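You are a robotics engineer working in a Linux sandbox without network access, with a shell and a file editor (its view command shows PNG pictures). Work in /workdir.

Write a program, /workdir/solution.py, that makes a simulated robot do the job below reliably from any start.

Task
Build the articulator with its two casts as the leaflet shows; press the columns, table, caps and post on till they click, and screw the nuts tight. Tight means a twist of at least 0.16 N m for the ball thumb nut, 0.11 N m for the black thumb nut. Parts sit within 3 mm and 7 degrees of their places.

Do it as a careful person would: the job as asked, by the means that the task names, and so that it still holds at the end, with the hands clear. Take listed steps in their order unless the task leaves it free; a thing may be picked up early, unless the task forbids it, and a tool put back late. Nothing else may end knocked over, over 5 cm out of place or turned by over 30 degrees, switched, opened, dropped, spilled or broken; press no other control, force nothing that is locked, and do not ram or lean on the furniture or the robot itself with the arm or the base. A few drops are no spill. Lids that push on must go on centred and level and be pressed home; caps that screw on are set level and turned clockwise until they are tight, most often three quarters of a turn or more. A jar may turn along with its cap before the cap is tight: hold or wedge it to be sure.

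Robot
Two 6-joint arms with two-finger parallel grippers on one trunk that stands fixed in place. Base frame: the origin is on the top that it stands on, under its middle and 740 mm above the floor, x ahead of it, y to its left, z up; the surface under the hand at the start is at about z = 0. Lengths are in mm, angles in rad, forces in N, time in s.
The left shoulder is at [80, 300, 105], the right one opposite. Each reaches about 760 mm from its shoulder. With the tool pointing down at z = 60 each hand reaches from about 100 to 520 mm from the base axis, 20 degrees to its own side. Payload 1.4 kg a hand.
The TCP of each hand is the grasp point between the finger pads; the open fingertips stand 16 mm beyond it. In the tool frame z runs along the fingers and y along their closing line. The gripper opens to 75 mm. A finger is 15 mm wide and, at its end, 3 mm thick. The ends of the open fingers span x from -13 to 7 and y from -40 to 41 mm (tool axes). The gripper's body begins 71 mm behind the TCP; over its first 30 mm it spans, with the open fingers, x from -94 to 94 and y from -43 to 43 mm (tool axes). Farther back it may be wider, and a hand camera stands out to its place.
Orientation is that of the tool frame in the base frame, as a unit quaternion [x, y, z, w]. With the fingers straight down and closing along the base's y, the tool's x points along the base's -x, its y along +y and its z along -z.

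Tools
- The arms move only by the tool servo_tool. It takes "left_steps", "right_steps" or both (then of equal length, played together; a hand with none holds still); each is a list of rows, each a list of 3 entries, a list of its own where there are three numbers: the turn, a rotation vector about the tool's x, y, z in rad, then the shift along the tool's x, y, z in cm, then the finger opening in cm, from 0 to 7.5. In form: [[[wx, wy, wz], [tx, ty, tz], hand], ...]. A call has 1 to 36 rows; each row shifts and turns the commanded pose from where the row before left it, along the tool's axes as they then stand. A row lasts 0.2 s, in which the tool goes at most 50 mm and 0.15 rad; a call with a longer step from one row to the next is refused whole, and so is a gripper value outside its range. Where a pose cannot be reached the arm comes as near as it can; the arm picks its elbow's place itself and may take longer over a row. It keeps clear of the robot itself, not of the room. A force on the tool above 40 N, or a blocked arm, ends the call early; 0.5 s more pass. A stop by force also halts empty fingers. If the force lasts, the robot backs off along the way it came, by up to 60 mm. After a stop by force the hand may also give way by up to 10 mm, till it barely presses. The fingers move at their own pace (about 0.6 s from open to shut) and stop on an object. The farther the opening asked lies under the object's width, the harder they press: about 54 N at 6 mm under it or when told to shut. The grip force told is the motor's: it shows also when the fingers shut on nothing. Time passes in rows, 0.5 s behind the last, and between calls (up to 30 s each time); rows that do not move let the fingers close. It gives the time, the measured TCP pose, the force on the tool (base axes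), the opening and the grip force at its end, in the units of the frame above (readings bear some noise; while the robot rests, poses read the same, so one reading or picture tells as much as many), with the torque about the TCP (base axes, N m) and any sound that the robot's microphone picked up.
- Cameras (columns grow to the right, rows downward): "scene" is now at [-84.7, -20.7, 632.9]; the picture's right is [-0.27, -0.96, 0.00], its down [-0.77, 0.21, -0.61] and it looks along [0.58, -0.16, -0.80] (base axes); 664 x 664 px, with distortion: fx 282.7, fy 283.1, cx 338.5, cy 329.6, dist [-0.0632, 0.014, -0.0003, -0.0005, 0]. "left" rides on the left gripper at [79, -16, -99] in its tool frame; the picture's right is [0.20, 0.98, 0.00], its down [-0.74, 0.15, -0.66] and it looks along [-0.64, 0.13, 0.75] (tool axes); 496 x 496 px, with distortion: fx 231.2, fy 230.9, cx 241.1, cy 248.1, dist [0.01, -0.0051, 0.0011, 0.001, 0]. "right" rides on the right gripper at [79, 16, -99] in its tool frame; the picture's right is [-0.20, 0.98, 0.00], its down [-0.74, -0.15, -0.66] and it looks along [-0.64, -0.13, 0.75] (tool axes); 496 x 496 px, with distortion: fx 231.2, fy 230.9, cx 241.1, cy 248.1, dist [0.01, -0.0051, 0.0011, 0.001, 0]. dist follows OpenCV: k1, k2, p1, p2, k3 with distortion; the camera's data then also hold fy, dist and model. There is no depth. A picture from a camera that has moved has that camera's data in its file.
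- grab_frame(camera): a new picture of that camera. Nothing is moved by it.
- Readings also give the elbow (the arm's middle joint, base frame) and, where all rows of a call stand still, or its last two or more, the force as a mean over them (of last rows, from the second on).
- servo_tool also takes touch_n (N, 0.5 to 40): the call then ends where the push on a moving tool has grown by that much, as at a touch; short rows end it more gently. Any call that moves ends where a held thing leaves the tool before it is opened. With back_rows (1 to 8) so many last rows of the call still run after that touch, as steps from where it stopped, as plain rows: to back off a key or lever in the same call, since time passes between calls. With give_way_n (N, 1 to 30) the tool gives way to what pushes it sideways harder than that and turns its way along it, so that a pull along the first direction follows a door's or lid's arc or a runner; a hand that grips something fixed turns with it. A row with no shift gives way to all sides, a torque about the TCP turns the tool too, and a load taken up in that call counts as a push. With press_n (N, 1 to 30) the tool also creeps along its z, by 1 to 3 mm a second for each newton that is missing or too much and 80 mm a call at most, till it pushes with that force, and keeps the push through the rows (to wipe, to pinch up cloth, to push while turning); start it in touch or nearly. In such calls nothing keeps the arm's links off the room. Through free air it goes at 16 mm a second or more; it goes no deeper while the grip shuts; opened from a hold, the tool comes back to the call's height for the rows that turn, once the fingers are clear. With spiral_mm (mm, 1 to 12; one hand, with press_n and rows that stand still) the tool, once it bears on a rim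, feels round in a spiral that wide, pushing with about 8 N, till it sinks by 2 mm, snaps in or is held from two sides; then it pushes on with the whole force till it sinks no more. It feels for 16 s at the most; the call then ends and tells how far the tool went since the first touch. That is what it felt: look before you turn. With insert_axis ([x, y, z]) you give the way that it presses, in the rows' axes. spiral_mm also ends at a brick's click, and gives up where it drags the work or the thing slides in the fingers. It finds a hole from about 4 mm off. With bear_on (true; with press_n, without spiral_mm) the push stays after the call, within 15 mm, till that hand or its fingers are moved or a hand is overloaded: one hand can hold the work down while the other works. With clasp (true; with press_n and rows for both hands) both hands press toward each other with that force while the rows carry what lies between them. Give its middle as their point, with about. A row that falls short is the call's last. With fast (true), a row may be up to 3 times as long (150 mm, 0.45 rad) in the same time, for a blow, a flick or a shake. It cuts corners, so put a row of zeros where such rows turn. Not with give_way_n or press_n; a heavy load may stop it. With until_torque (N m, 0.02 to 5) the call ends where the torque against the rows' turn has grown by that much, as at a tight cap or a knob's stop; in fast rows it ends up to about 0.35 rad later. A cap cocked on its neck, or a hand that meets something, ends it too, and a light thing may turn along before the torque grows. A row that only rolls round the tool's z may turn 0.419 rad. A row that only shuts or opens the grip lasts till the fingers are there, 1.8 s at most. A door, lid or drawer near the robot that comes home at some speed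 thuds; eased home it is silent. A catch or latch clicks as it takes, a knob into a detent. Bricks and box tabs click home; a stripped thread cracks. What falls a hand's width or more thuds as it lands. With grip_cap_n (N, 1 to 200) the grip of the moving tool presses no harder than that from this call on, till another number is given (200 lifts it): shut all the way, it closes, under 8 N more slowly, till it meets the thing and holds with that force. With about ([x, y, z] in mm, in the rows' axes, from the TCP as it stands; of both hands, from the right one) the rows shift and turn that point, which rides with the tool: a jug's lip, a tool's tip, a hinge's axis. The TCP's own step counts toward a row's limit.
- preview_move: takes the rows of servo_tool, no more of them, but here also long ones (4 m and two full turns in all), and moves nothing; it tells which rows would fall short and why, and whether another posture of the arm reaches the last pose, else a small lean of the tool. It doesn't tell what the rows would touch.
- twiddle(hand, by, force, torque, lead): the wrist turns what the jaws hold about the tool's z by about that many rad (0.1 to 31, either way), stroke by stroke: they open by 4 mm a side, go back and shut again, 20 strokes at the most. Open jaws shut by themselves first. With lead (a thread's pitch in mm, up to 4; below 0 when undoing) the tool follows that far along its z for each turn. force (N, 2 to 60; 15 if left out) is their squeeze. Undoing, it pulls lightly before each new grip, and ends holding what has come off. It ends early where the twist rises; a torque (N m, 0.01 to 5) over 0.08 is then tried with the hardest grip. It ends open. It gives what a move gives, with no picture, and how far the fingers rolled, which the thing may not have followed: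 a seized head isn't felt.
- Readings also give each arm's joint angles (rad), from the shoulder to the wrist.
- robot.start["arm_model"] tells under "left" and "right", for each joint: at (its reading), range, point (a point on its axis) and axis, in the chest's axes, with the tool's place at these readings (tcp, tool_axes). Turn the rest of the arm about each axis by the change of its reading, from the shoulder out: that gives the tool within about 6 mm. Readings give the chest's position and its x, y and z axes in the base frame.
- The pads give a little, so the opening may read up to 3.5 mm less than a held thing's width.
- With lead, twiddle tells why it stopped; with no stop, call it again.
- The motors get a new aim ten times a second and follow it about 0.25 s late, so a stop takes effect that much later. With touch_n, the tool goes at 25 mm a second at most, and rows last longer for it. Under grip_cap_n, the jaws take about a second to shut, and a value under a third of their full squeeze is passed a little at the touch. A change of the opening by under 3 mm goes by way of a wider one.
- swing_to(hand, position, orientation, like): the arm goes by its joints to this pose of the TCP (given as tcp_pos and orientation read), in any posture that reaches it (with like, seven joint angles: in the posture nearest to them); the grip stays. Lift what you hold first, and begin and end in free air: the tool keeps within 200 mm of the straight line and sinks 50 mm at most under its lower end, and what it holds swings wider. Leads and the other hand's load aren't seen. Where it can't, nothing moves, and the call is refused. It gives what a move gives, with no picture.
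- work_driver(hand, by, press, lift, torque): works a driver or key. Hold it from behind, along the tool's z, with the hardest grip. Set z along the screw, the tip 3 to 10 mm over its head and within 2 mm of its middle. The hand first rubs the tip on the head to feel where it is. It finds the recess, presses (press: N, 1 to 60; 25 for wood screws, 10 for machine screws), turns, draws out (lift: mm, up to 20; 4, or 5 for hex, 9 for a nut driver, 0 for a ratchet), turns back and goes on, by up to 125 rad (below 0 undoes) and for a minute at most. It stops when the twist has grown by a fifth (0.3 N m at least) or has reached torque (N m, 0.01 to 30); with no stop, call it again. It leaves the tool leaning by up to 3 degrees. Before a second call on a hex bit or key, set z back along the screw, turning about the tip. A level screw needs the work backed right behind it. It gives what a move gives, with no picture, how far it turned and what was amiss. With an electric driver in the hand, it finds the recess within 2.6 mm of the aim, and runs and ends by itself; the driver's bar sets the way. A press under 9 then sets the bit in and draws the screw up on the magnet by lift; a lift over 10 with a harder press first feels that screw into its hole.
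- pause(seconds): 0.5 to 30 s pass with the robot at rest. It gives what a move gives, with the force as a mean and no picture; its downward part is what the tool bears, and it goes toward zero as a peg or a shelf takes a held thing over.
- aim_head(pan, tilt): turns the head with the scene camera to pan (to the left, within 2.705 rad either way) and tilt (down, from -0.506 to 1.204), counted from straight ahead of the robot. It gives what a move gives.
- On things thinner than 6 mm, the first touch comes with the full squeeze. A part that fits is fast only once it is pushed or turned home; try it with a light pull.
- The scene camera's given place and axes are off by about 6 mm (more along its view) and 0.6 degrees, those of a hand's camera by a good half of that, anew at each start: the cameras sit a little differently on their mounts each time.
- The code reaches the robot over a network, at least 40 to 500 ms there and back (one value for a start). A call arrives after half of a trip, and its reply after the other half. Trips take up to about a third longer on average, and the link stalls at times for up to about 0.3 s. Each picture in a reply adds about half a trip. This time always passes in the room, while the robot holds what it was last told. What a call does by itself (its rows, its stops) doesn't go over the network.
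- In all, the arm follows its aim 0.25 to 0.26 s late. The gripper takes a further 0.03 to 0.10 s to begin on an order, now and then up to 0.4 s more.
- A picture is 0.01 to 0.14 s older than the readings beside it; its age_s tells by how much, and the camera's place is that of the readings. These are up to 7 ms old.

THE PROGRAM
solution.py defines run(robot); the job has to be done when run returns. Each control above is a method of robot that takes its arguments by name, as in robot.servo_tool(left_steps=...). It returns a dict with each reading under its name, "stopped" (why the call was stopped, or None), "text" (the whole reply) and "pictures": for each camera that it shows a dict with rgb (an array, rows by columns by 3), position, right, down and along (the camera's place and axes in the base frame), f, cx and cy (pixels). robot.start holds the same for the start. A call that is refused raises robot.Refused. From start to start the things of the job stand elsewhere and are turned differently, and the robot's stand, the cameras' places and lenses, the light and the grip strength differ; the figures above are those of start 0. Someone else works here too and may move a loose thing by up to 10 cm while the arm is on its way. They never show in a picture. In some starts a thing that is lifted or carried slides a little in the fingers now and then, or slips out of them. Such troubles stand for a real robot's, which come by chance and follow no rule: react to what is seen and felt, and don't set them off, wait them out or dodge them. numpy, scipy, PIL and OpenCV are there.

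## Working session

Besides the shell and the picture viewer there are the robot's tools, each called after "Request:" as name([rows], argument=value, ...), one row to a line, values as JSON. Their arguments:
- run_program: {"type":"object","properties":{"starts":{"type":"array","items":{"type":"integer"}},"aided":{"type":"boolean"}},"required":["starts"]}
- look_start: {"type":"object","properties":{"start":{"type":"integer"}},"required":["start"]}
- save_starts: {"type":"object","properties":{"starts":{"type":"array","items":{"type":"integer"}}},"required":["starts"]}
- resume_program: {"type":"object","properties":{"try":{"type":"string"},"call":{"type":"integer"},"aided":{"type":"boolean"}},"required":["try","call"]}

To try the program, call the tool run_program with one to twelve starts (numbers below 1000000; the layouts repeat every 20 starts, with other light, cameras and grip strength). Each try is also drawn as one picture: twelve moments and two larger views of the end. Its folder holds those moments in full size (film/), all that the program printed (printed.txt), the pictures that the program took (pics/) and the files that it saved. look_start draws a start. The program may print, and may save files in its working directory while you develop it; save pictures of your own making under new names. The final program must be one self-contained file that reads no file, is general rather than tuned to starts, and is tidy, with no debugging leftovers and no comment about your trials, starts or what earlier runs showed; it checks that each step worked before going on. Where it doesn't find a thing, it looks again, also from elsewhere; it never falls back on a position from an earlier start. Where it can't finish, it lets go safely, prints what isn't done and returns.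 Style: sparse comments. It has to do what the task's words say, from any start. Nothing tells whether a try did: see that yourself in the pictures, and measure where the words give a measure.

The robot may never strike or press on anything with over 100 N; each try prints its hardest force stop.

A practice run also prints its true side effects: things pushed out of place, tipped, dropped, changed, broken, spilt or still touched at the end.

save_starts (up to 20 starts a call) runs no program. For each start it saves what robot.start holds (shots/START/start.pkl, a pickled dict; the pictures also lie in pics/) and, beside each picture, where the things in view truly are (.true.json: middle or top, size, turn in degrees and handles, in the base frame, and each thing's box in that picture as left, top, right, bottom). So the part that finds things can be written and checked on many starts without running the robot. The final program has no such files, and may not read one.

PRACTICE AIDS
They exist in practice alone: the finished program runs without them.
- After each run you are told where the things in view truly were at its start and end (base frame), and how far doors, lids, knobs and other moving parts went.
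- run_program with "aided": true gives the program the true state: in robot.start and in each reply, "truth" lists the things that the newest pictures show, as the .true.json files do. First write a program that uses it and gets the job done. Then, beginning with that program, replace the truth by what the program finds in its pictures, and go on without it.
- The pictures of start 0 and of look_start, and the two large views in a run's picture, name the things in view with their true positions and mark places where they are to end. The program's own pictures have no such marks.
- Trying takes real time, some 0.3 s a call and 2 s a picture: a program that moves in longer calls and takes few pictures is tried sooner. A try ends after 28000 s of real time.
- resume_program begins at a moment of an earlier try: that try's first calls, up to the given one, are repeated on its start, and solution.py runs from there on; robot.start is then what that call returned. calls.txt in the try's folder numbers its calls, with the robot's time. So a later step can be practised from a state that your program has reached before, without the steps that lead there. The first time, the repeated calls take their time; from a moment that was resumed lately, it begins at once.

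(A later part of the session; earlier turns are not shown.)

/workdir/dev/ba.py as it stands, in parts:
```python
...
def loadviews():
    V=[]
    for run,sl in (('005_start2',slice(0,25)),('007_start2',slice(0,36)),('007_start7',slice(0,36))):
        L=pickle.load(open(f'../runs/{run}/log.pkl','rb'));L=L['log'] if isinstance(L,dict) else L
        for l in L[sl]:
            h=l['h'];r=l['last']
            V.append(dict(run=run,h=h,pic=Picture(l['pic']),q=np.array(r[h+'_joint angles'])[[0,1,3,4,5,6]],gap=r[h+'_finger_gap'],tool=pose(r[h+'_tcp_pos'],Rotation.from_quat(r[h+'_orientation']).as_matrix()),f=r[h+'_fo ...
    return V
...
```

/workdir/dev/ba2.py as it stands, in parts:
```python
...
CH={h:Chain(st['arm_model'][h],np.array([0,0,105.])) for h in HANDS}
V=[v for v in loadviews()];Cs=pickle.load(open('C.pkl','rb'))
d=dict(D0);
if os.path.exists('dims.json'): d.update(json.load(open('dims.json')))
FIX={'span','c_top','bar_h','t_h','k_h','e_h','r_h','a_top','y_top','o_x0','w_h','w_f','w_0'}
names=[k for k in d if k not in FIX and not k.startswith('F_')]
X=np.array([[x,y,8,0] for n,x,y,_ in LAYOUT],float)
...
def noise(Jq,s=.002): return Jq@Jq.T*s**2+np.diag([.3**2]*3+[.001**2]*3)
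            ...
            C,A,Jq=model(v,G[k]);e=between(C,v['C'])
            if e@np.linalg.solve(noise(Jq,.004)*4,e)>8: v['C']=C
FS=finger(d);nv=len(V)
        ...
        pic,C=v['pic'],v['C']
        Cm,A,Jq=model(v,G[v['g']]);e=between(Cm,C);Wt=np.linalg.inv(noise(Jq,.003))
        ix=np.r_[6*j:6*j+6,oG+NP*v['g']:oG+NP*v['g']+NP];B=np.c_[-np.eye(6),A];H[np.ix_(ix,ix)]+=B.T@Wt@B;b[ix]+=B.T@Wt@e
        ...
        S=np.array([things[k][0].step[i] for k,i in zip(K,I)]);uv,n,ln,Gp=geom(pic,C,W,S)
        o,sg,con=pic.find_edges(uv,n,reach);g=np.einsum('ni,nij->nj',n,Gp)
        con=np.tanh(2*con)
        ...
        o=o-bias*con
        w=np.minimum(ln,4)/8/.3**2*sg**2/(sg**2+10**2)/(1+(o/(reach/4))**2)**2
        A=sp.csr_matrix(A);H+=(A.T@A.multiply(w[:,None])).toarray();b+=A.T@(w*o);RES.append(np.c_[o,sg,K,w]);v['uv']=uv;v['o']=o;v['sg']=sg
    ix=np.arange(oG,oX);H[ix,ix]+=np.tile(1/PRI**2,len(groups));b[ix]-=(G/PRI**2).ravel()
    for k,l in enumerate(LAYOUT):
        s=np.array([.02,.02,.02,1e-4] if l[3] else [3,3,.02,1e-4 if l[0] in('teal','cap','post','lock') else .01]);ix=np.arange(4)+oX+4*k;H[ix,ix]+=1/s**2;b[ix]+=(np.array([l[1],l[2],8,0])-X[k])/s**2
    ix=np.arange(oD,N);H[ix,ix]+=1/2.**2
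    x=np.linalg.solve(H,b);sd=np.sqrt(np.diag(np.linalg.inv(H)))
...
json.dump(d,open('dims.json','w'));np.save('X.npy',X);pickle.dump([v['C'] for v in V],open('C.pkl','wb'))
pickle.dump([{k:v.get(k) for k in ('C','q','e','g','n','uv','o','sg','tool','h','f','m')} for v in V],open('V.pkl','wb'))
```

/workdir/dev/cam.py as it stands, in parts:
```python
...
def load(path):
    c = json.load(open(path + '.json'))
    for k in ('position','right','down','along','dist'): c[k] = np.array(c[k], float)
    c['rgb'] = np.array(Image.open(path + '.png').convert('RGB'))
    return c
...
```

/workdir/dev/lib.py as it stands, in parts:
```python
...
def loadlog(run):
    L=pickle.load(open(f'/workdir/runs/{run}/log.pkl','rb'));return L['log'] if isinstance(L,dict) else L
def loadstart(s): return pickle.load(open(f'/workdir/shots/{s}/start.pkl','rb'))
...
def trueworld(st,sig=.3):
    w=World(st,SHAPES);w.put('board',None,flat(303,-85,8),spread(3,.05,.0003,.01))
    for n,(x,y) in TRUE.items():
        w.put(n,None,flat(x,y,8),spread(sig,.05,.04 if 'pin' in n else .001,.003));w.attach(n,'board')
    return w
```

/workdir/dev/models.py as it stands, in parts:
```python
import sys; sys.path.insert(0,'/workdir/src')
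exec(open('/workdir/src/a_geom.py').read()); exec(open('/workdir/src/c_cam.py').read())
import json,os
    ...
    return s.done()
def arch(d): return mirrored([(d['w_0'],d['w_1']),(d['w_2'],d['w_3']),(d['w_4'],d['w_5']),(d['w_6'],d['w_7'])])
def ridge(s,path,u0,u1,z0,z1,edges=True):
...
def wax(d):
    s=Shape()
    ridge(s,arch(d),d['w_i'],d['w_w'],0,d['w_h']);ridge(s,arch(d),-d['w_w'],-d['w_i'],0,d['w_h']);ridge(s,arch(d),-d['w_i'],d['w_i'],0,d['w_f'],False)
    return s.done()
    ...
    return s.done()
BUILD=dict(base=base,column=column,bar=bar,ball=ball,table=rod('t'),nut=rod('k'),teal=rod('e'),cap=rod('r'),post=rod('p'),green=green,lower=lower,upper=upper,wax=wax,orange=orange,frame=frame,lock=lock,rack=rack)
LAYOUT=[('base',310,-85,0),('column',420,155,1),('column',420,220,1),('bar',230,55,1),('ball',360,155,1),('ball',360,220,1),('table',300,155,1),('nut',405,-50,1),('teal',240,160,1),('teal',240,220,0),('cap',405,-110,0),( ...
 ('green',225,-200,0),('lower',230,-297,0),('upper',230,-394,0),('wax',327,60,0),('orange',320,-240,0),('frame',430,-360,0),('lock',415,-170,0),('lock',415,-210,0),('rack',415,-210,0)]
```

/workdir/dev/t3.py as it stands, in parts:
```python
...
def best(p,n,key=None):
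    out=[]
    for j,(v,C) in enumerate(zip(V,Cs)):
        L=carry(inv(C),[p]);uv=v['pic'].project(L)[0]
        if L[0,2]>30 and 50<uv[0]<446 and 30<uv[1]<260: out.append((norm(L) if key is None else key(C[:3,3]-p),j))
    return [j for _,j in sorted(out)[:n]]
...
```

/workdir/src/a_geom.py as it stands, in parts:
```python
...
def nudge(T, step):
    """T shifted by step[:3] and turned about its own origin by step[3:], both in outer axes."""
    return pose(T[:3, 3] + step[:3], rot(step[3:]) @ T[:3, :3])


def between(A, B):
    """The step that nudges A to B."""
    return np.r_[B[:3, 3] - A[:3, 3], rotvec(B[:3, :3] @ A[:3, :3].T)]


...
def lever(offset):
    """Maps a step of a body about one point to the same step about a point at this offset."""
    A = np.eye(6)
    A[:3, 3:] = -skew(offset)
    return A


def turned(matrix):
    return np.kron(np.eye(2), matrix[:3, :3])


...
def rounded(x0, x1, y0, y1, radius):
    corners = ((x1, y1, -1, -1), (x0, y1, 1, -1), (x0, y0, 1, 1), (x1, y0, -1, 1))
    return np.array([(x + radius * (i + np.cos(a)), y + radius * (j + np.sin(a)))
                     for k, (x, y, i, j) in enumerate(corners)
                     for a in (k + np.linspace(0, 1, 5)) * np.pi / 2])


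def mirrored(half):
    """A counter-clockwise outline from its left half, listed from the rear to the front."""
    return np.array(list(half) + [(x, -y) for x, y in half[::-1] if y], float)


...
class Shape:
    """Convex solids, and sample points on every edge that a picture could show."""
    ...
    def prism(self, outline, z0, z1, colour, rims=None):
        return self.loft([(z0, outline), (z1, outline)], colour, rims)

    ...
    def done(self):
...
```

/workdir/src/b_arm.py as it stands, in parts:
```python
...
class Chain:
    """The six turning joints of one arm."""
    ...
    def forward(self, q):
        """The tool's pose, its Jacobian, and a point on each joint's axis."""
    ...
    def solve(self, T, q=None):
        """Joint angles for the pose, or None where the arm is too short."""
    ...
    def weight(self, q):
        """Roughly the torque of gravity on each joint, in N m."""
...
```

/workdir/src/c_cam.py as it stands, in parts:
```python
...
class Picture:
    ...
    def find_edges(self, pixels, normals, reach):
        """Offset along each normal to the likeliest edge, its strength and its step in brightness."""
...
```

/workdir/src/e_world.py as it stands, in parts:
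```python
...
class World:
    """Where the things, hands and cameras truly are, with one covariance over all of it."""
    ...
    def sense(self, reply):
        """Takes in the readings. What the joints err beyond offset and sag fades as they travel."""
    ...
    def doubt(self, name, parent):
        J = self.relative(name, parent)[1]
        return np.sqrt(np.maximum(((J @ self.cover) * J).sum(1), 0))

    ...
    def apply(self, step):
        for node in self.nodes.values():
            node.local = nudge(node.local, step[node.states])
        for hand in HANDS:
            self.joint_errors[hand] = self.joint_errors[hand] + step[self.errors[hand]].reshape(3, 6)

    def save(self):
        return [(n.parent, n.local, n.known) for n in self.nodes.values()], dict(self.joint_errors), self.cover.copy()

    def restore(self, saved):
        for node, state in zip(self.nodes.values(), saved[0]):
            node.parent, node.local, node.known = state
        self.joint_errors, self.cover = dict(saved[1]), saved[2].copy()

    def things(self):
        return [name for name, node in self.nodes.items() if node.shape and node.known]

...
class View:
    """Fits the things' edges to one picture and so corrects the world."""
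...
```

View /workdir/pics/a.png

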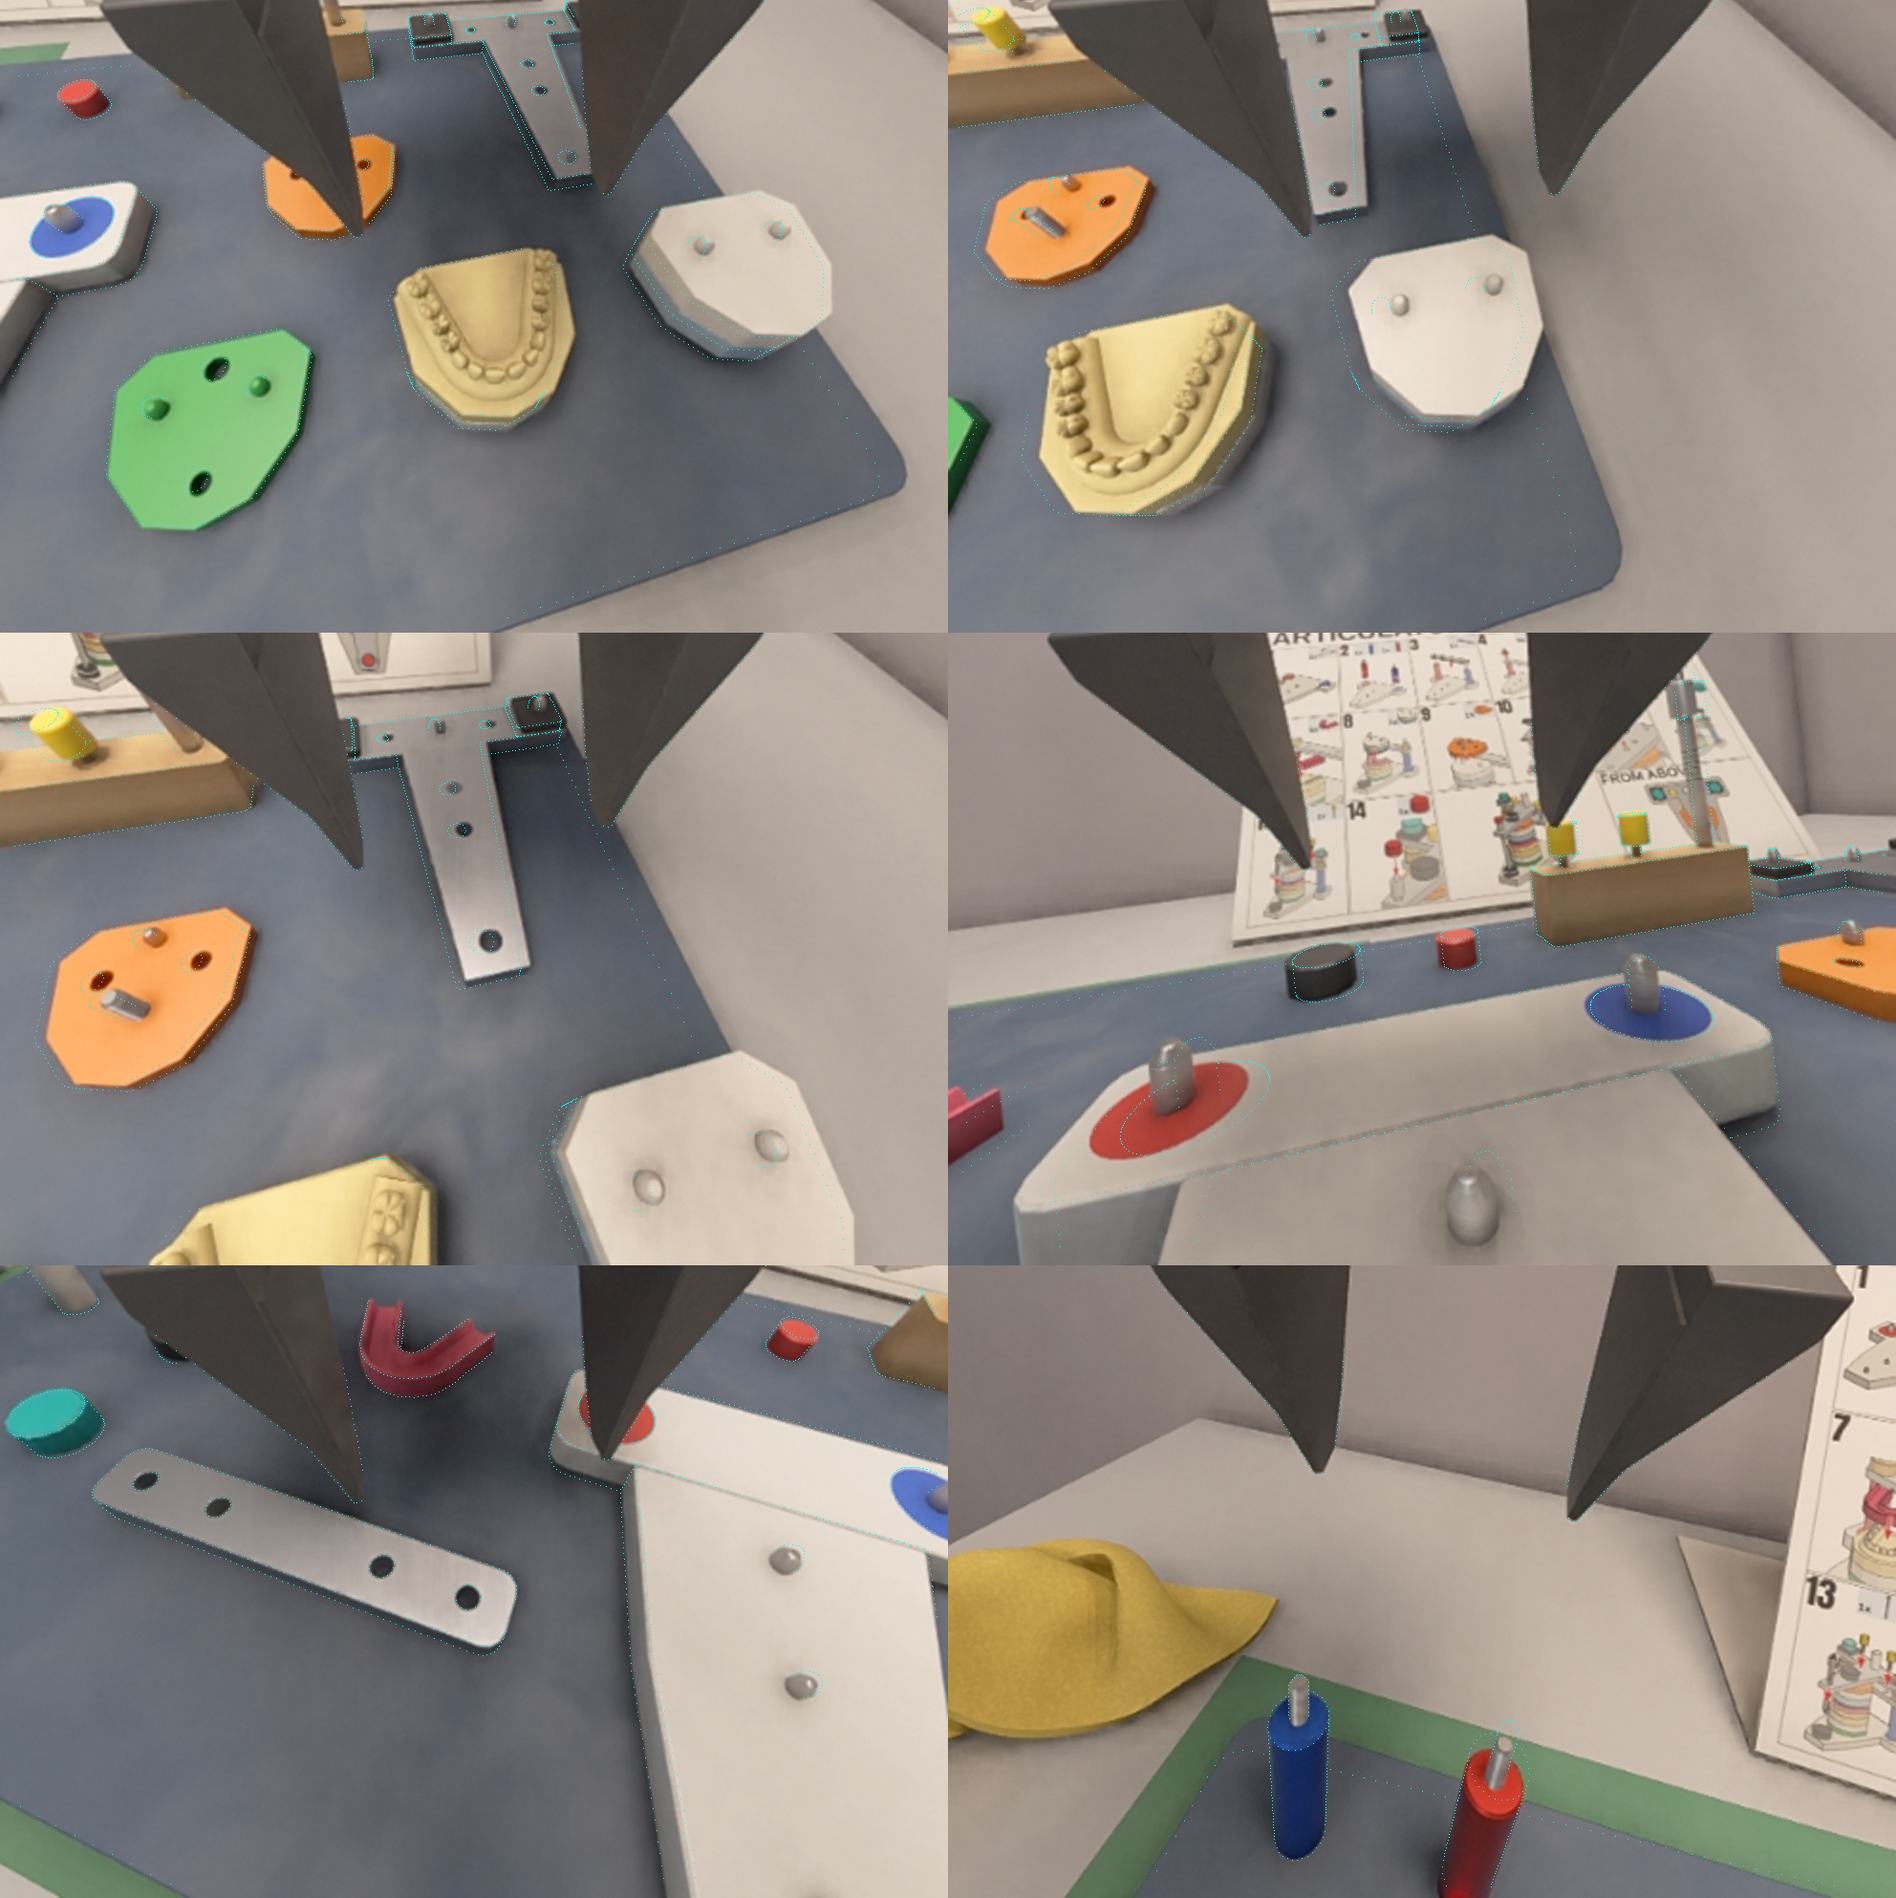

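```bash
cd /workdir/dev; cat > t5.py <<'E'
from lib import *
OUT=[];ims=[];World.PLAY=World.PLAY*3
for run,s,n in (('005_start2',2,25),('007_start2',2,36),('007_start7',7,36)):
    st=loadstart(s);w=trueworld(st);res=[]
    names=[n for n in w.things() if 'pin' not in n and n!='board' and (n!='upper frame' or run!='007_start2')]
    for cam in HANDS: View(w,cam,st['pictures'][cam]).fit([cam])
    for j,l in enumerate(loadlog(run)[:n]):
        w.sense(l['last']);v=View(w,l['h'],l['pic']);sv=w.save();best=None
        for k in range(4):
            w.restore(sv);i=np.arange(w.errors[l['h']].stop-6,w.errors[l['h']].stop)
            if k:
                w.cover[i,i]+=(World.PLAY*k*.7)**2;x=np.zeros(w.size);x[i]=np.random.randn(6)*World.PLAY*.5;w.apply(x)
            r=v.fit(names);tot=sum(b for a,b in r.values());m=sum(a*b for a,b in r.values())/max(tot,1)
            if best is None or m>best[0]: best=m,w.save(),tot
            if m>.85: break
        w.restore(best[1] if best[0]>.75 and best[2]>900 else sv);res.append(f'{best[0]:.2f}'+'*'*k)
        OUT.append(dict(C=w.at(v.camera),ok=best[0]>.75 and best[2]>900,q=w.q[l['h']],mount=w.nodes[v.camera].local,h=l['h'],run=run,sd=w.doubt(v.camera,None)))
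    print(' '.join(res))
pickle.dump(OUT,open('C2.pkl','wb'))
E
time python3 t5.py
```

```text
0.70*** 0.76*** 0.91 0.93 0.89 0.90 0.87 0.88* 0.80*** 0.90 0.94 0.93 0.89 0.92 0.92 0.96 0.91 0.97 0.98 0.90 0.97 0.94 0.91 0.97 0.95
0.85 0.78*** 0.89 0.75*** 0.94 0.91 0.93 0.83*** 0.75*** 0.00*** 0.96 0.00*** 0.93 0.86 0.86* 0.90 0.88* 0.86 0.82*** 0.89* 0.85 0.91 0.95 0.95 0.87 0.92 0.94 0.94 0.89 0.78*** 0.89 0.90 0.94 0.92 0.91 0.88
0.87 0.89*** 0.86 0.78*** 0.85* 0.94 0.95 0.86 0.92 0.85 0.94 1.00** 0.92 0.88 0.87 0.94 0.80*** 0.92 0.84*** 0.85 0.87 0.93 0.93 0.91 0.86* 0.89 0.93 0.94 0.83*** 0.86** 0.93 0.90 0.95 0.86 0.85 0.88
real	2m18.335s
user	3m28.205s
sys	0m4.402s
```

```bash
cd /workdir/dev; export OMP_NUM_THREADS=1 OPENBLAS_NUM_THREADS=1; python3 - <<'E'
import json,pickle,numpy as np
s=open('models.py').read()
s=s.replace("exec(open('/workdir/src/a_geom.py').read());","exec(open('/workdir/src/a_geom.py').read().replace('length / self.spacing','length / self.spacing + 0.013'));")
s=s.replace("def arch(d): return mirrored([(d['w_0'],d['w_1']),(d['w_2'],d['w_3']),(d['w_4'],d['w_5']),(d['w_6'],d['w_7'])])","def arch(d): return mirrored([(d['W0'],d['W1']),(-7.5,d['W2']),(d['W3'],10.4),(d['W4'],6.2),(d['W5'],2.)])\nD0.update(W0=21.8,W1=24.4,W2=13.2,W3=-11.6,W4=-14.6,W5=-16.1,Ww=8,Wh=11,Bx=150,By=355,Br=15,Bh=8)\ndef board(d): return Shape(5).prism(rounded(-d['Bx'],d['Bx'],-d['By'],d['By'],d['Br']),-d['Bh'],0,'board').done()")
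a=s.index("    ridge(s,arch(d),d['w_i']");b=s.index("\n",a)
s=s[:a]+"    ridge(s,arch(d),-d['Ww'],d['Ww'],0,d['Wh'])"+s[b:]
s=s.replace("rack=rack)","rack=rack,board=board)").replace("('rack',415,-210,0)]","('rack',415,-210,0),('board',300,-85,0)]")
open('models.py','w').write(s)
d=json.load(open('dims.json'));d.update(c_r=9.45,t_r=16,k_r=14.7,e_r=11.2,r_r=9,p_r=7.5);json.dump(d,open('dims.json','w'))
os=__import__('os');os.remove('X.npy')
s=open('ba2.py').read()
s=s.replace("V=[v for v in loadviews()];Cs=pickle.load(open('C.pkl','rb'))","O=pickle.load(open('C2.pkl','rb'));V=[v for v,o in zip(loadviews(),O) if o['ok']];Cs=pickle.load(open('C.pkl','rb'))\nif len(Cs)!=len(V): Cs=[o['C'] for o in O if o['ok']]")
s=s.replace("if e@np.linalg.solve(noise(Jq,.004)*4,e)>8: v['C']=C","pass").replace("noise(Jq,.003)","noise(Jq,.01)").replace("'w_0'}","'w_0','W0','Bh'}").replace("not k.startswith('F_')","not k.startswith(('F_','w_'))")
s=s.replace("'tool','h','f','m')}","'tool','h','f','m','run')}")
s=s.replace("o,sg,con=pic.find_edges(uv,n,reach);","o,sg,con=pic.find_edges(uv,n,reach);RR=np.full(len(K),reach*1.)\n        if it<int(sys.argv[2]) and (K==21).any(): m=K==21;RR[m]=20/(it+1);o[m],sg[m],con[m]=pic.find_edges(uv[m],n[m],20/(it+1))\n        ").replace("(o/(reach/4))","(o/(RR/4))")
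s=s.replace("H[ix,ix]+=1/2.**2","H[ix,ix]+=1/3.**2")
open('ba2.py','w').write(s)
E
time python3 ba2.py "(3,3,3,2.5,2.5,2,2,2,2,2)" 6
```

```text
0 inl 0.644 med 0.424 bias [-0.06]
1 inl 0.718 med 0.33 bias [-0.08]
2 inl 0.739 med 0.295 bias [-0.11]
3 inl 0.756 med 0.274 bias [-0.15]
4 inl 0.766 med 0.254 bias [-0.17]
5 inl 0.783 med 0.236 bias [-0.19]
6 inl 0.788 med 0.227 bias [-0.2]
7 inl 0.79 med 0.219 bias [-0.21]
8 inl 0.79 med 0.215 bias [-0.21]
9 inl 0.791 med 0.212 bias [-0.21]
b_h=17.54 b_x=21.29 b_y=74.98 b_r=8.76 b_w0=45.76 b_x1=-79.84? b_w1=35.90 b_x2=-135.55 b_w2=19.77 b_disc=14.61 b_pr=4.02 b_ph=13.76 b_p1=-41.72 b_p2=-75.72 b_p3=-117.72 b_r1=3.62 b_r2=2.61 b_r3=3.00 b_h1=7.45 b_h2=7.59 b_h3=8.63 c_r=9.32 c_h=66.47 c_sr=3.11 bar_x=10.86 bar_y=67.88 bar_r=6.14 bar_o=3.62 bar_i=3.62 bar_iy=28.00 n_r=11.65 n_h=12.48 n_r1=6.27 n_r2=1.84? n_z2=22.38? n_br=5.03 n_bz=27.25 t_r=15.89 k_r=14.57 e_r=10.92 r_r=8.67 p_r=7.45 p_h=32.88 o_y0=22.19 o_x1=17.95 o_y1=32.29 o_x2=-8.21 o_y2=28.24 o_x3=-23.83 o_y3=15.14 o_x4=-27.91 g_h=8.62 g_r1=4.19 g_r2=3.25 g_x1=18.00 g_x2=-16.45 g_px=7.91 g_py=16.20 g_pr=3.11 g_ph=7.07 l_z1=14.50 l_z2=27.53 u_z0=13.02 u_z1=25.43 u_z2=40.15 u_ph=7.44 a_h=8.66 a_hr=3.54 a_px=18.94 a_pr=2.96 a_ph=7.90 a_sx=-5.60 a_sr=2.46 f_h=10.05 f_x=13.14 f_y=68.59 f_w0=22.13 f_x1=-131.20 f_w1=12.01 f_bh=16.55 f_b=12.48 f_h1=-41.43 f_h2=-66.63 f_h3=-119.08 f_r1=4.06 f_r2=4.08 f_r3=4.66 f_lr=2.97 f_pr=3.04 f_ph=7.59 f_qh=8.16 y_r=6.93 y_z=41.64 y_sr=2.35 k_x=12.03 k_y=55.37 k_z=34.39 k_c=3.03 W1=24.42 W2=13.66 W3=-11.89 W4=-14.68 W5=-15.84 Ww=7.84 Wh=11.03 Bx=151.57 By=352.13 Br=12.23?
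[('base', 309.7, -85.0, -0.0, 0.31), ('column', 420.0, 155.0, -0.0, 0.13), ('column', 420.0, 220.0, -0.0, 0.17), ('bar', 230.0, 55.0, -0.0, 0.14), ('ball', 360.0, 155.0, -0.0, 0.29), ('ball', 360.0, 220.0, -0.0, 0.21), ('table', 300.0, 155.0, 0.0, 0.47), ('nut', 405.0, -50.0, -0.0, 0.45), ('teal', 240.0, 160.0, -0.0, 0.58), ('teal', 239.9, 219.6, -0.0, 0.44), ('cap', 404.5, -110.1, 0.0, 0.56), ('post', 300.1, 220.0, -0.0, 0.17), ('green', 224.8, -201.1, -0.0, 0.2), ('lower', 230.1, -299.5, 0.4, 0.23), ('upper', 230.5, -397.8, 0.4, 0.14), ('wax', 325.9, 60.1, 0.1, 0.13), ('orange', 320.7, -241.4, 0.2, 0.16), ('frame', 432.1, -362.3, 0.3, 0.19), ('lock', 415.3, -170.4, 0.0, 0.25), ('lock', 415.7, -210.9, 0.0, 0.21), ('rack', 415.9, -211.0, 0.3, 0.13), ('board', 303.7, -86.5, 0.4, 0.2)]
('start2', 'left') off [ 0.61 -1.29  2.   -1.14  0.15  3.51] sag [ 0.   -0.03 -0.19  0.46  0.02 -0.  ] mount [-2.71  5.24  3.05] [-0.17  0.15 -0.19] res [0.45 0.53 1.01 1.15 0.44 0.46]
('start2', 'right') off [-0.09  1.79 -3.94  2.94  1.91  0.34] sag [ 0.    0.    0.35 -0.33  0.02 -0.  ] mount [1.19 0.18 1.9 ] [ 0.11 -0.13  0.01] res [0.58 0.36 0.89 0.69 0.48 0.51]
('start7', 'left') off [-0.59  1.2  -1.18  1.51 -0.04 -2.44] sag [ 0.   -0.06  0.02  0.02  0.04 -0.  ] mount [-1.21  2.44 -1.08] [-0.42  0.01  0.02] res [0.3  0.47 0.66 0.59 0.59 0.24]
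('start7', 'right') off [-0.02  0.79 -1.38  2.29  0.95 -2.  ] sag [ 0.    0.01  0.05  0.   -0.02 -0.  ] mount [-0.23 -0.18  4.94] [-0.23 -0.31 -0.05] res [0.31 0.27 0.69 0.54 0.41 0.24]
real	1m37.911s
user	1m34.683s
sys	0m0.934s
```

```bash
cd /workdir/dev; export OMP_NUM_THREADS=1 OPENBLAS_NUM_THREADS=1; python3 - <<'E'
s=open('ba2.py').read()
s=s.replace("s=np.array([.02,.02,.02,1e-4] if l[3] else [3,3,.02,1e-4 if l[0] in('teal','cap','post','lock') else .01])","s=np.array([3 if l[0] in('frame','wax','board') else .02,.02,.02,1e-4])")
s=s.replace("RES.append(","v['H']=(A.T@A.multiply(w[:,None])).toarray()[6*j:6*j+6,6*j:6*j+6];RES.append(").replace("'f','m','run')}","'f','m','run','H')}")
open('ba2.py','w').write(s)
E
time python3 ba2.py "(3,3,2.5,2.5,2,2,2,2,2,2,2,2)" 0 | tail -n 8
```

```text
10 inl 0.805 med 0.188 bias [-0.21]
11 inl 0.805 med 0.188 bias [-0.2]
b_h=17.26 b_x=21.22 b_y=74.81 b_r=8.61 b_w0=45.65 b_x1=-79.60? b_w1=35.87 b_x2=-135.03 b_w2=19.99 b_disc=14.52 b_pr=3.98 b_ph=13.66 b_p1=-41.69 b_p2=-75.67 b_p3=-117.66 b_r1=3.67 b_r2=2.60 b_r3=3.02 b_h1=7.37 b_h2=7.77 b_h3=8.66 c_r=9.30 c_h=66.73 c_sr=3.12 bar_x=10.86 bar_y=67.86 bar_r=6.09 bar_o=3.61 bar_i=3.61 bar_iy=27.99 n_r=11.61 n_h=12.63 n_r1=6.31 n_r2=1.82? n_z2=22.72? n_br=5.02 n_bz=27.49 t_r=15.87 k_r=14.46 e_r=10.73 r_r=8.67 p_r=7.44 p_h=33.08 o_y0=21.96 o_x1=18.06 o_y1=31.86 o_x2=-7.80 o_y2=27.84 o_x3=-23.20 o_y3=14.93 o_x4=-27.21 g_h=8.62 g_r1=4.13 g_r2=3.16 g_x1=18.14 g_x2=-15.87 g_px=8.15 g_py=15.99 g_pr=3.04 g_ph=7.04 l_z1=14.36 l_z2=27.16 u_z0=12.79 u_z1=25.01 u_z2=39.53 u_ph=7.58 a_h=8.60 a_hr=3.50 a_px=19.14 a_pr=2.94 a_ph=7.82 a_sx=-5.25 a_sr=2.45 f_h=9.91 f_x=12.96 f_y=67.85 f_w0=21.90 f_x1=-129.73 f_w1=11.88 f_bh=16.41 f_b=12.43 f_h1=-40.92 f_h2=-65.85 f_h3=-117.76 f_r1=4.01 f_r2=4.04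 f_r3=4.60 f_lr=3.03 f_pr=3.00 f_ph=7.92 f_qh=8.04 y_r=6.89 y_z=41.00 y_sr=2.35 k_x=11.99 k_y=55.00 k_z=34.01 k_c=3.29 W1=24.48 W2=13.71 W3=-11.99 W4=-14.80 W5=-15.95 Ww=7.84 Wh=11.00 Bx=149.61 By=349.63 Br=12.23?
[('base', 309.9, -84.9, -0.0, 0.28), ('column', 420.0, 155.0, -0.0, 0.14), ('column', 420.0, 220.0, -0.0, 0.17), ('bar', 230.0, 55.0, 0.0, 0.12), ('ball', 360.0, 155.0, -0.0, 0.3), ('ball', 360.0, 220.0, -0.0, 0.24), ('table', 300.0, 155.0, 0.0, 0.45), ('nut', 405.0, -50.0, 0.0, 0.44), ('teal', 240.0, 160.0, 0.0, 0.5), ('teal', 240.0, 220.0, -0.0, 0.43), ('cap', 405.0, -110.0, 0.0, 0.39), ('post', 300.0, 220.0, -0.0, 0.18), ('green', 225.0, -200.0, -0.0, 0.12), ('lower', 230.0, -297.0, 0.0, 0.21), ('upper', 230.0, -394.0, 0.0, 0.13), ('wax', 326.0, 60.0, 0.0, 0.13), ('orange', 320.0, -240.0, -0.0, 0.15), ('frame', 429.8, -360.0, -0.0, 0.16), ('lock', 415.0, -170.0, -0.0, 0.33), ('lock', 415.0, -210.0, 0.0, 0.29), ('rack', 415.0, -210.0, -0.0, 0.1), ('board', 304.8, -85.0, 0.0, 0.13)]
('start2', 'left') off [ 0.61 -1.53  2.13 -1.26  0.09  3.49] sag [ 0.   -0.   -0.21  0.5   0.02 -0.  ] mount [-2.67  5.25  3.32] [-0.35  0.14 -0.19] res [0.46 0.56 1.01 1.28 0.48 0.4 ]
('start2', 'right') off [-0.01  1.35 -3.81  2.75  1.82  0.57] sag [ 0.   -0.    0.44 -0.36  0.02 -0.  ] mount [-0.95  1.13  3.23] [ 0.11 -0.15 -0.01] res [0.72 0.35 0.76 0.7  0.38 0.73]
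('start7', 'left') off [-0.53  0.9  -1.07  1.36 -0.05 -2.4 ] sag [ 0.   -0.03  0.02  0.06  0.04 -0.  ] mount [-1.36  2.56 -0.58] [-0.65  0.06  0.02] res [0.38 0.47 0.74 0.89 0.75 0.31]
('start7', 'right') off [-0.13  0.08 -0.75  1.89  0.89 -1.95] sag [ 0.    0.02  0.13 -0.08  0.    0.  ] mount [-3.41  1.65  5.46] [-0.27 -0.3  -0.1 ] res [0.5  0.26 0.66 0.57 0.28 0.51]
real	1m35.202s
user	1m33.170s
sys	0m1.620s
```

```bash
cd /workdir/dev; export OMP_NUM_THREADS=1 OPENBLAS_NUM_THREADS=1; cat > k2.py <<'E'
from lib import *
st=loadstart(2);CH={h:Chain(st['arm_model'][h],np.array([0,0,105.])) for h in HANDS}
V=pickle.load(open('V.pkl','rb'));V=[v for v in V if v.get('H') is not None]
MO={}
for s in (2,7):
    st=loadstart(s);w=trueworld(st)
    for h in HANDS: View(w,h,st['pictures'][h]).fit([h]);MO[s,h]=w.nodes[h+' camera'].local
def feats(v,kinds):
    ch=CH[v['h']];q=v['q'];tau=ch.weight(q);F=[]
    for k,s in kinds.items():
        f={'off':np.ones(6),'sag':tau,'gain':q-[0,0,1.5,0,1.57,0],'sin':np.sin(q),'cos':np.cos(q),'sin2':np.sin(2*q),'cos2':np.cos(2*q),'dir':v['dir'],'sgn':np.tanh(tau/.3),'sin4':np.sin(4*q),'cos4':np.cos(4*q)}[k];F.append(np.diag(f*s))
    return np.concatenate(F,1)
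for a,v in zip([V[0]]+V,V): v['dir']=np.tanh((v['q']-a['q'])/.02)
def fit(kinds,play=.002,geo=0,show=False):
    tot=0;n=0;out=[]
    for g in range(4):
        vs=[v for v in V if v['g']==g];M=MO[(2,2,7,7)[g],vs[0]['h']];ch=CH[vs[0]['h']];nf=6*len(kinds);x=np.zeros(nf+6+36)
        for it in range(4):
            H=np.eye(len(x));b=-x.copy();chi=0;E=[];ld=0
            for v in vs:
                F=feats(v,kinds);T,J,pts=ch.forward(v['q']+F@x[:nf]);ms=np.array([.5]*3+[.002]*3);C=T@nudge(M,x[nf:nf+6]*ms);Jq=lever(C[:3,3]-T[:3,3])@J
                R=np.eye(3);Gs=[]
                for i in range(6):
                    Gs.append(lever(C[:3,3]-pts[i])@turned(R)*np.array([1,1,1,.005,.005,.005])*geo);R=R@rot(ch.axis[i]*(v['q'][i]-ch.at[i]))
                Gs=np.concatenate(Gs,1);A=np.c_[Jq@F,turned(T)*ms,Gs];e=between(C,v['C'])-Gs@x[nf+6:]
                S=np.linalg.inv(v['H'])*4+Jq@Jq.T*play**2;W=np.linalg.inv(S);c=e@W@e;H+=A.T@W@A;b+=A.T@W@e;chi+=c;ld+=np.linalg.slogdet(S)[1];E.append(np.r_[np.degrees(Jq.T@W@e*play**2),c])
            x+=np.linalg.solve(H,b)
        tot+=chi+x@x+np.linalg.slogdet(H)[1]+ld;out.append(round(chi/len(vs)/6,1))
        if show:
            print(g,{k:np.degrees(x[6*i:6*i+6]*s).round(2).tolist() for i,(k,s) in enumerate(kinds.items())},np.array(E).std(0))
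    print(list(kinds),play,geo,round(tot),out)
if __name__=='__main__':
    b=dict(off=.04,sag=.004)
    for p in (.002,.004,.008): fit(b,p)
    for ex in (dict(gain=.02),dict(sin=.02,cos=.02),dict(sin2=.01,cos2=.01),dict(sin4=.005,cos4=.005),dict(dir=.004),dict(sgn=.005)): fit({**b,**ex},.004)
    fit(b,.004,1)
    fit({**b,'sin':.02,'cos':.02},.004,0,True)
E
python3 k2.py
```

```text
['off', 'sag'] 0.002 0 4581 [np.float64(13.5), np.float64(17.2), np.float64(12.0), np.float64(9.3)]
['off', 'sag'] 0.004 0 411 [np.float64(6.0), np.float64(5.3), np.float64(5.1), np.float64(3.5)]
['off', 'sag'] 0.008 0 -883 [np.float64(2.3), np.float64(1.7), np.float64(1.7), np.float64(1.3)]
['off', 'sag', 'gain'] 0.004 0 -175 [np.float64(4.5), np.float64(4.1), np.float64(4.7), np.float64(2.8)]
['off', 'sag', 'sin', 'cos'] 0.004 0 -215 [np.float64(4.3), np.float64(4.0), np.float64(4.6), np.float64(2.5)]
['off', 'sag', 'sin2', 'cos2'] 0.004 0 -221 [np.float64(4.1), np.float64(4.1), np.float64(4.5), np.float64(2.5)]
['off', 'sag', 'sin4', 'cos4'] 0.004 0 -15 [np.float64(4.5), np.float64(4.5), np.float64(4.4), np.float64(2.9)]
['off', 'sag', 'dir'] 0.004 0 309 [np.float64(5.8), np.float64(4.8), np.float64(4.8), np.float64(3.2)]
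['off', 'sag', 'sgn'] 0.004 0 391 [np.float64(5.9), np.float64(5.3), np.float64(4.9), np.float64(3.5)]
['off', 'sag'] 0.004 1 -1276 [np.float64(3.7), np.float64(0.3), np.float64(4.0), np.float64(0.6)]
0 {'off': [0.57, -1.65, 3.34, 1.34, 0.25, 3.59], 'sag': [0.0, 0.07, -0.51, 0.42, 0.03, -0.0], 'sin': [1.14, -0.98, 1.39, -4.2, 0.17, -0.56], 'cos': [-0.71, -0.03, 1.72, 0.63, 1.3, -0.15]} [ 0.19  0.46  0.43  0.62  0.29  0.26 43.2 ]
1 {'off': [0.82, 3.65, -6.39, 1.49, 1.18, 0.82], 'sag': [0.0, -0.36, 1.0, -0.26, -0.02, -0.0], 'sin': [-1.4, 2.88, -1.23, 1.47, 0.63, -0.31], 'cos': [-0.4, -0.08, -0.72, -0.17, 0.19, -0.05]} [ 0.25  0.19  0.31  0.56  0.39  0.7  14.48]
2 {'off': [0.08, 1.78, -2.41, 2.13, -0.2, -2.06], 'sag': [0.0, -0.07, 0.06, 0.3, 0.05, -0.0], 'sin': [-0.61, -0.2, 1.14, -0.7, 0.03, -0.07], 'cos': [-0.38, -0.11, -0.51, -1.2, 2.44, -0.32]} [ 0.28  0.42  0.42  0.56  0.51  0.27 40.36]
3 {'off': [-0.43, 1.41, -1.0, 1.57, 0.71, -0.62], 'sag': [0.0, -0.02, -0.02, -0.3, -0.01, 0.0], 'sin': [-0.66, 0.34, 0.13, 0.93, 0.41, -1.24], 'cos': [0.83, -0.68, -1.54, -0.27, 0.29, -1.38]} [ 0.22  0.14  0.2   0.49  0.25  0.53 13.72]
['off', 'sag', 'sin', 'cos'] 0.004 0 -215 [np.float64(4.3), np.float64(4.0), np.float64(4.6), np.float64(2.5)]
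```

```bash
cd /workdir/dev; export OMP_NUM_THREADS=1 OPENBLAS_NUM_THREADS=1; cat > k3.py <<'E'
from k2 import *
def fit2(kinds,play,gs,show=False):
    tot=0;out=[];gs=np.array(gs,float)
    for g in range(4):
        vs=[v for v in V if v['g']==g and not v.get('bad')];M=MO[(2,2,7,7)[g],vs[0]['h']];ch=CH[vs[0]['h']];nf=6*len(kinds);x=np.zeros(nf+6+42)
        for it in range(4):
            H=np.eye(len(x));b=-x.copy();chi=0;E=[];ld=0
            for v in vs:
                F=feats(v,kinds);T,J,pts=ch.forward(v['q']+F@x[:nf]);ms=np.array([.5]*3+[.002]*3);C=T@nudge(M,x[nf:nf+6]*ms);Jq=lever(C[:3,3]-T[:3,3])@J
                R=np.eye(3);Gs=[]
                for i in range(7):
                    Gs.append(lever(C[:3,3]-pts[min(i,5)])@turned(R)*np.repeat(gs[i],3))
                    if i<6: R=R@rot(ch.axis[i]*(v['q'][i]-ch.at[i]))
                Gs=np.concatenate(Gs,1);A=np.c_[Jq@F,turned(T)*ms,Gs];e=between(C,v['C'])-Gs@x[nf+6:]
                S=np.linalg.inv(v['H'])*4+Jq@Jq.T*play**2;W=np.linalg.inv(S);c=e@W@e;H+=A.T@W@A;b+=A.T@W@e;chi+=c;ld+=np.linalg.slogdet(S)[1];E.append(c);v['c']=c
            x+=np.linalg.solve(H,b)
        tot+=chi+x@x+np.linalg.slogdet(H)[1]+ld;out.append(round(float(chi/len(vs)/6),1))
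        if show:
            print(g,{k:np.degrees(x[6*i:6*i+6]*s).round(2).tolist() for i,(k,s) in enumerate(kinds.items())},np.array(E).round().astype(int));print((x[nf+6:].reshape(7,6)*np.repeat(gs,3,1)*[1,1,1,57.3,57.3,57.3]).T.round(1))
    print(list(kinds),play,gs.T.tolist(),round(tot),out);return tot
b=dict(off=.04,sag=.004)
for k in range(4):
    fit2(b,.002,[(1,.01)]*7)
    w=max([v for v in V if not v.get('bad')],key=lambda v:v['c']);w['bad']=True;print('drop',w['g'],w['n'],w['c'])
fit2(b,.001,[(1,.01)]*7,True)
for p in (.0005,.001,.002): fit2(b,p,[(1,.01)]*7)
fit2(b,.001,[(0,.01)]*7);fit2(b,.001,[(2,0)]*7);fit2(b,.001,[(.5,.02)]*7)
fit2({**b,'dir':.002},.001,[(1,.01)]*7);fit2({**b,'gain':.005},.001,[(1,.01)]*7)
E
python3 k3.py
```

```text
['off', 'sag'] 0.002 [[1.0, 1.0, 1.0, 1.0, 1.0, 1.0, 1.0], [0.01, 0.01, 0.01, 0.01, 0.01, 0.01, 0.01]] -768 [7.1, 0.7, 8.0, 1.0]
drop 0 831 315.50422810894366
['off', 'sag'] 0.002 [[1.0, 1.0, 1.0, 1.0, 1.0, 1.0, 1.0], [0.01, 0.01, 0.01, 0.01, 0.01, 0.01, 0.01]] -1141 [3.2, 0.7, 8.0, 1.0]
drop 2 851 232.88672428801615
['off', 'sag'] 0.002 [[1.0, 1.0, 1.0, 1.0, 1.0, 1.0, 1.0], [0.01, 0.01, 0.01, 0.01, 0.01, 0.01, 0.01]] -1416 [3.2, 0.7, 5.2, 1.0]
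drop 2 784 210.6969498287598
['off', 'sag'] 0.002 [[1.0, 1.0, 1.0, 1.0, 1.0, 1.0, 1.0], [0.01, 0.01, 0.01, 0.01, 0.01, 0.01, 0.01]] -1643 [3.2, 0.7, 2.6, 1.0]
drop 0 897 154.7811631677054
0 {'off': [0.58, 0.92, -0.2, -1.13, 0.13, 2.06], 'sag': [0.0, 0.01, -0.06, 0.29, 0.15, -0.0]} [ 5 10  4  8 12 22  6 16  4  5  5 11  6  6]
[[-5.7 -0.5 -0.3 -0.5 -0.1 -0.1 -0.2]
 [ 2.4  0.5  0.5  0.5  0.5  0.1  0.5]
 [ 0.   0.  -0.7 -0.1  0.2 -0.  -0. ]
 [ 0.1 -0.3  0.2  0.  -0.  -0.  -0.1]
 [-1.   0.1 -0.  -0.1 -0.1 -0.  -0.1]
 [-0.  -0.1  0.3 -0.2  1.1  0.1  0.1]]
1 {'off': [0.4, 0.2, 0.04, 2.25, 1.49, 1.13], 'sag': [0.0, 0.05, 0.0, 0.36, 0.79, 0.0]} [ 6  8 10  6  7 19  4  9 10  8  4 48  6  6  3  4  9  4  8  6  7 11  5 16 15 15  5  3  4  5  6  5  7  4 13 20  6]
[[11.1 -0.2 -0.   0.2  0.2  0.2 -0.1]
 [ 0.1  0.   0.1  0.1  0.1 -0.1  0.2]
 [-2.1 -2.1 -0.1  0.2 -0.1  0.5  0.5]
 [-0.   0.1 -0.1  0.1 -0.2 -0.1 -0.1]
 [-0.9  0.  -0.   0.2  0.2 -0.2  0.1]
 [ 0.   0.   0.1 -0.  -0.1  0.1  0.1]]
2 {'off': [0.32, -0.43, 0.28, -0.18, -0.43, -2.89], 'sag': [0.0, -0.01, 0.13, -0.19, 0.08, -0.0]} [  8   9  48 223  21  10  18   9  27  33  24  31   8  10]
[[ 4.6  0.6 -2.   0.9  2.2  2.2 -0.9]
 [-0.4  0.3  0.3  0.3  0.3  3.4  1.4]
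 [-0.7 -0.7 -4.4  0.1  0.7  0.9  0.9]
 [ 0.8 -0.5  0.2 -0.2 -0.  -0.7  0.2]
 [-1.  -0.   0.  -0.   1.1  0.5 -0.2]
 [-0.  -0.1  0.3  0.2  1.3 -0.2 -0.2]]
3 {'off': [0.06, -0.43, 0.28, 1.67, 0.71, -1.55], 'sag': [0.0, 0.04, 0.02, 0.57, 0.65, -0.0]} [12 16  4  5  7  5  2  2 18  4  8  6 36 15 25]
[[ 7.7 -1.  -0.   1.1  0.4  0.5 -0.8]
 [ 1.8  0.2  0.4  0.7  0.5 -0.3 -0.2]
 [-0.4 -0.4  0.2  0.2 -1.1 -0.3 -0.3]
 [-0.1 -0.1 -0.3  0.1 -0.1  0.1  0.2]
 [-0.5 -0.  -0.   0.1  0.1 -0.2 -0.2]
 [ 0.  -0.  -0.   0.2 -0.   0.1  0.1]]
['off', 'sag'] 0.001 [[1.0, 1.0, 1.0, 1.0, 1.0, 1.0, 1.0], [0.01, 0.01, 0.01, 0.01, 0.01, 0.01, 0.01]] -1554 [1.4, 1.5, 5.7, 1.8]
['off', 'sag'] 0.0005 [[1.0, 1.0, 1.0, 1.0, 1.0, 1.0, 1.0], [0.01, 0.01, 0.01, 0.01, 0.01, 0.01, 0.01]] -511 [2.9, 3.2, 12.7, 3.5]
['off', 'sag'] 0.001 [[1.0, 1.0, 1.0, 1.0, 1.0, 1.0, 1.0], [0.01, 0.01, 0.01, 0.01, 0.01, 0.01, 0.01]] -1554 [1.4, 1.5, 5.7, 1.8]
['off', 'sag'] 0.002 [[1.0, 1.0, 1.0, 1.0, 1.0, 1.0, 1.0], [0.01, 0.01, 0.01, 0.01, 0.01, 0.01, 0.01]] -1850 [0.8, 0.7, 2.6, 1.0]
['off', 'sag'] 0.001 [[0.0, 0.0, 0.0, 0.0, 0.0, 0.0, 0.0], [0.01, 0.01, 0.01, 0.01, 0.01, 0.01, 0.01]] 7872 [3.9, 35.0, 10.6, 12.2]
['off', 'sag'] 0.001 [[2.0, 2.0, 2.0, 2.0, 2.0, 2.0, 2.0], [0.0, 0.0, 0.0, 0.0, 0.0, 0.0, 0.0]] -473 [3.0, 5.7, 8.0, 3.1]
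['off', 'sag'] 0.001 [[0.5, 0.5, 0.5, 0.5, 0.5, 0.5, 0.5], [0.02, 0.02, 0.02, 0.02, 0.02, 0.02, 0.02]] -848 [1.9, 1.7, 6.4, 2.4]
['off', 'sag', 'dir'] 0.001 [[1.0, 1.0, 1.0, 1.0, 1.0, 1.0, 1.0], [0.01, 0.01, 0.01, 0.01, 0.01, 0.01, 0.01]] -1612 [1.1, 1.3, 5.3, 1.6]
['off', 'sag', 'gain'] 0.001 [[1.0, 1.0, 1.0, 1.0, 1.0, 1.0, 1.0], [0.01, 0.01, 0.01, 0.01, 0.01, 0.01, 0.01]] -1656 [1.1, 1.3, 5.2, 1.6]
```

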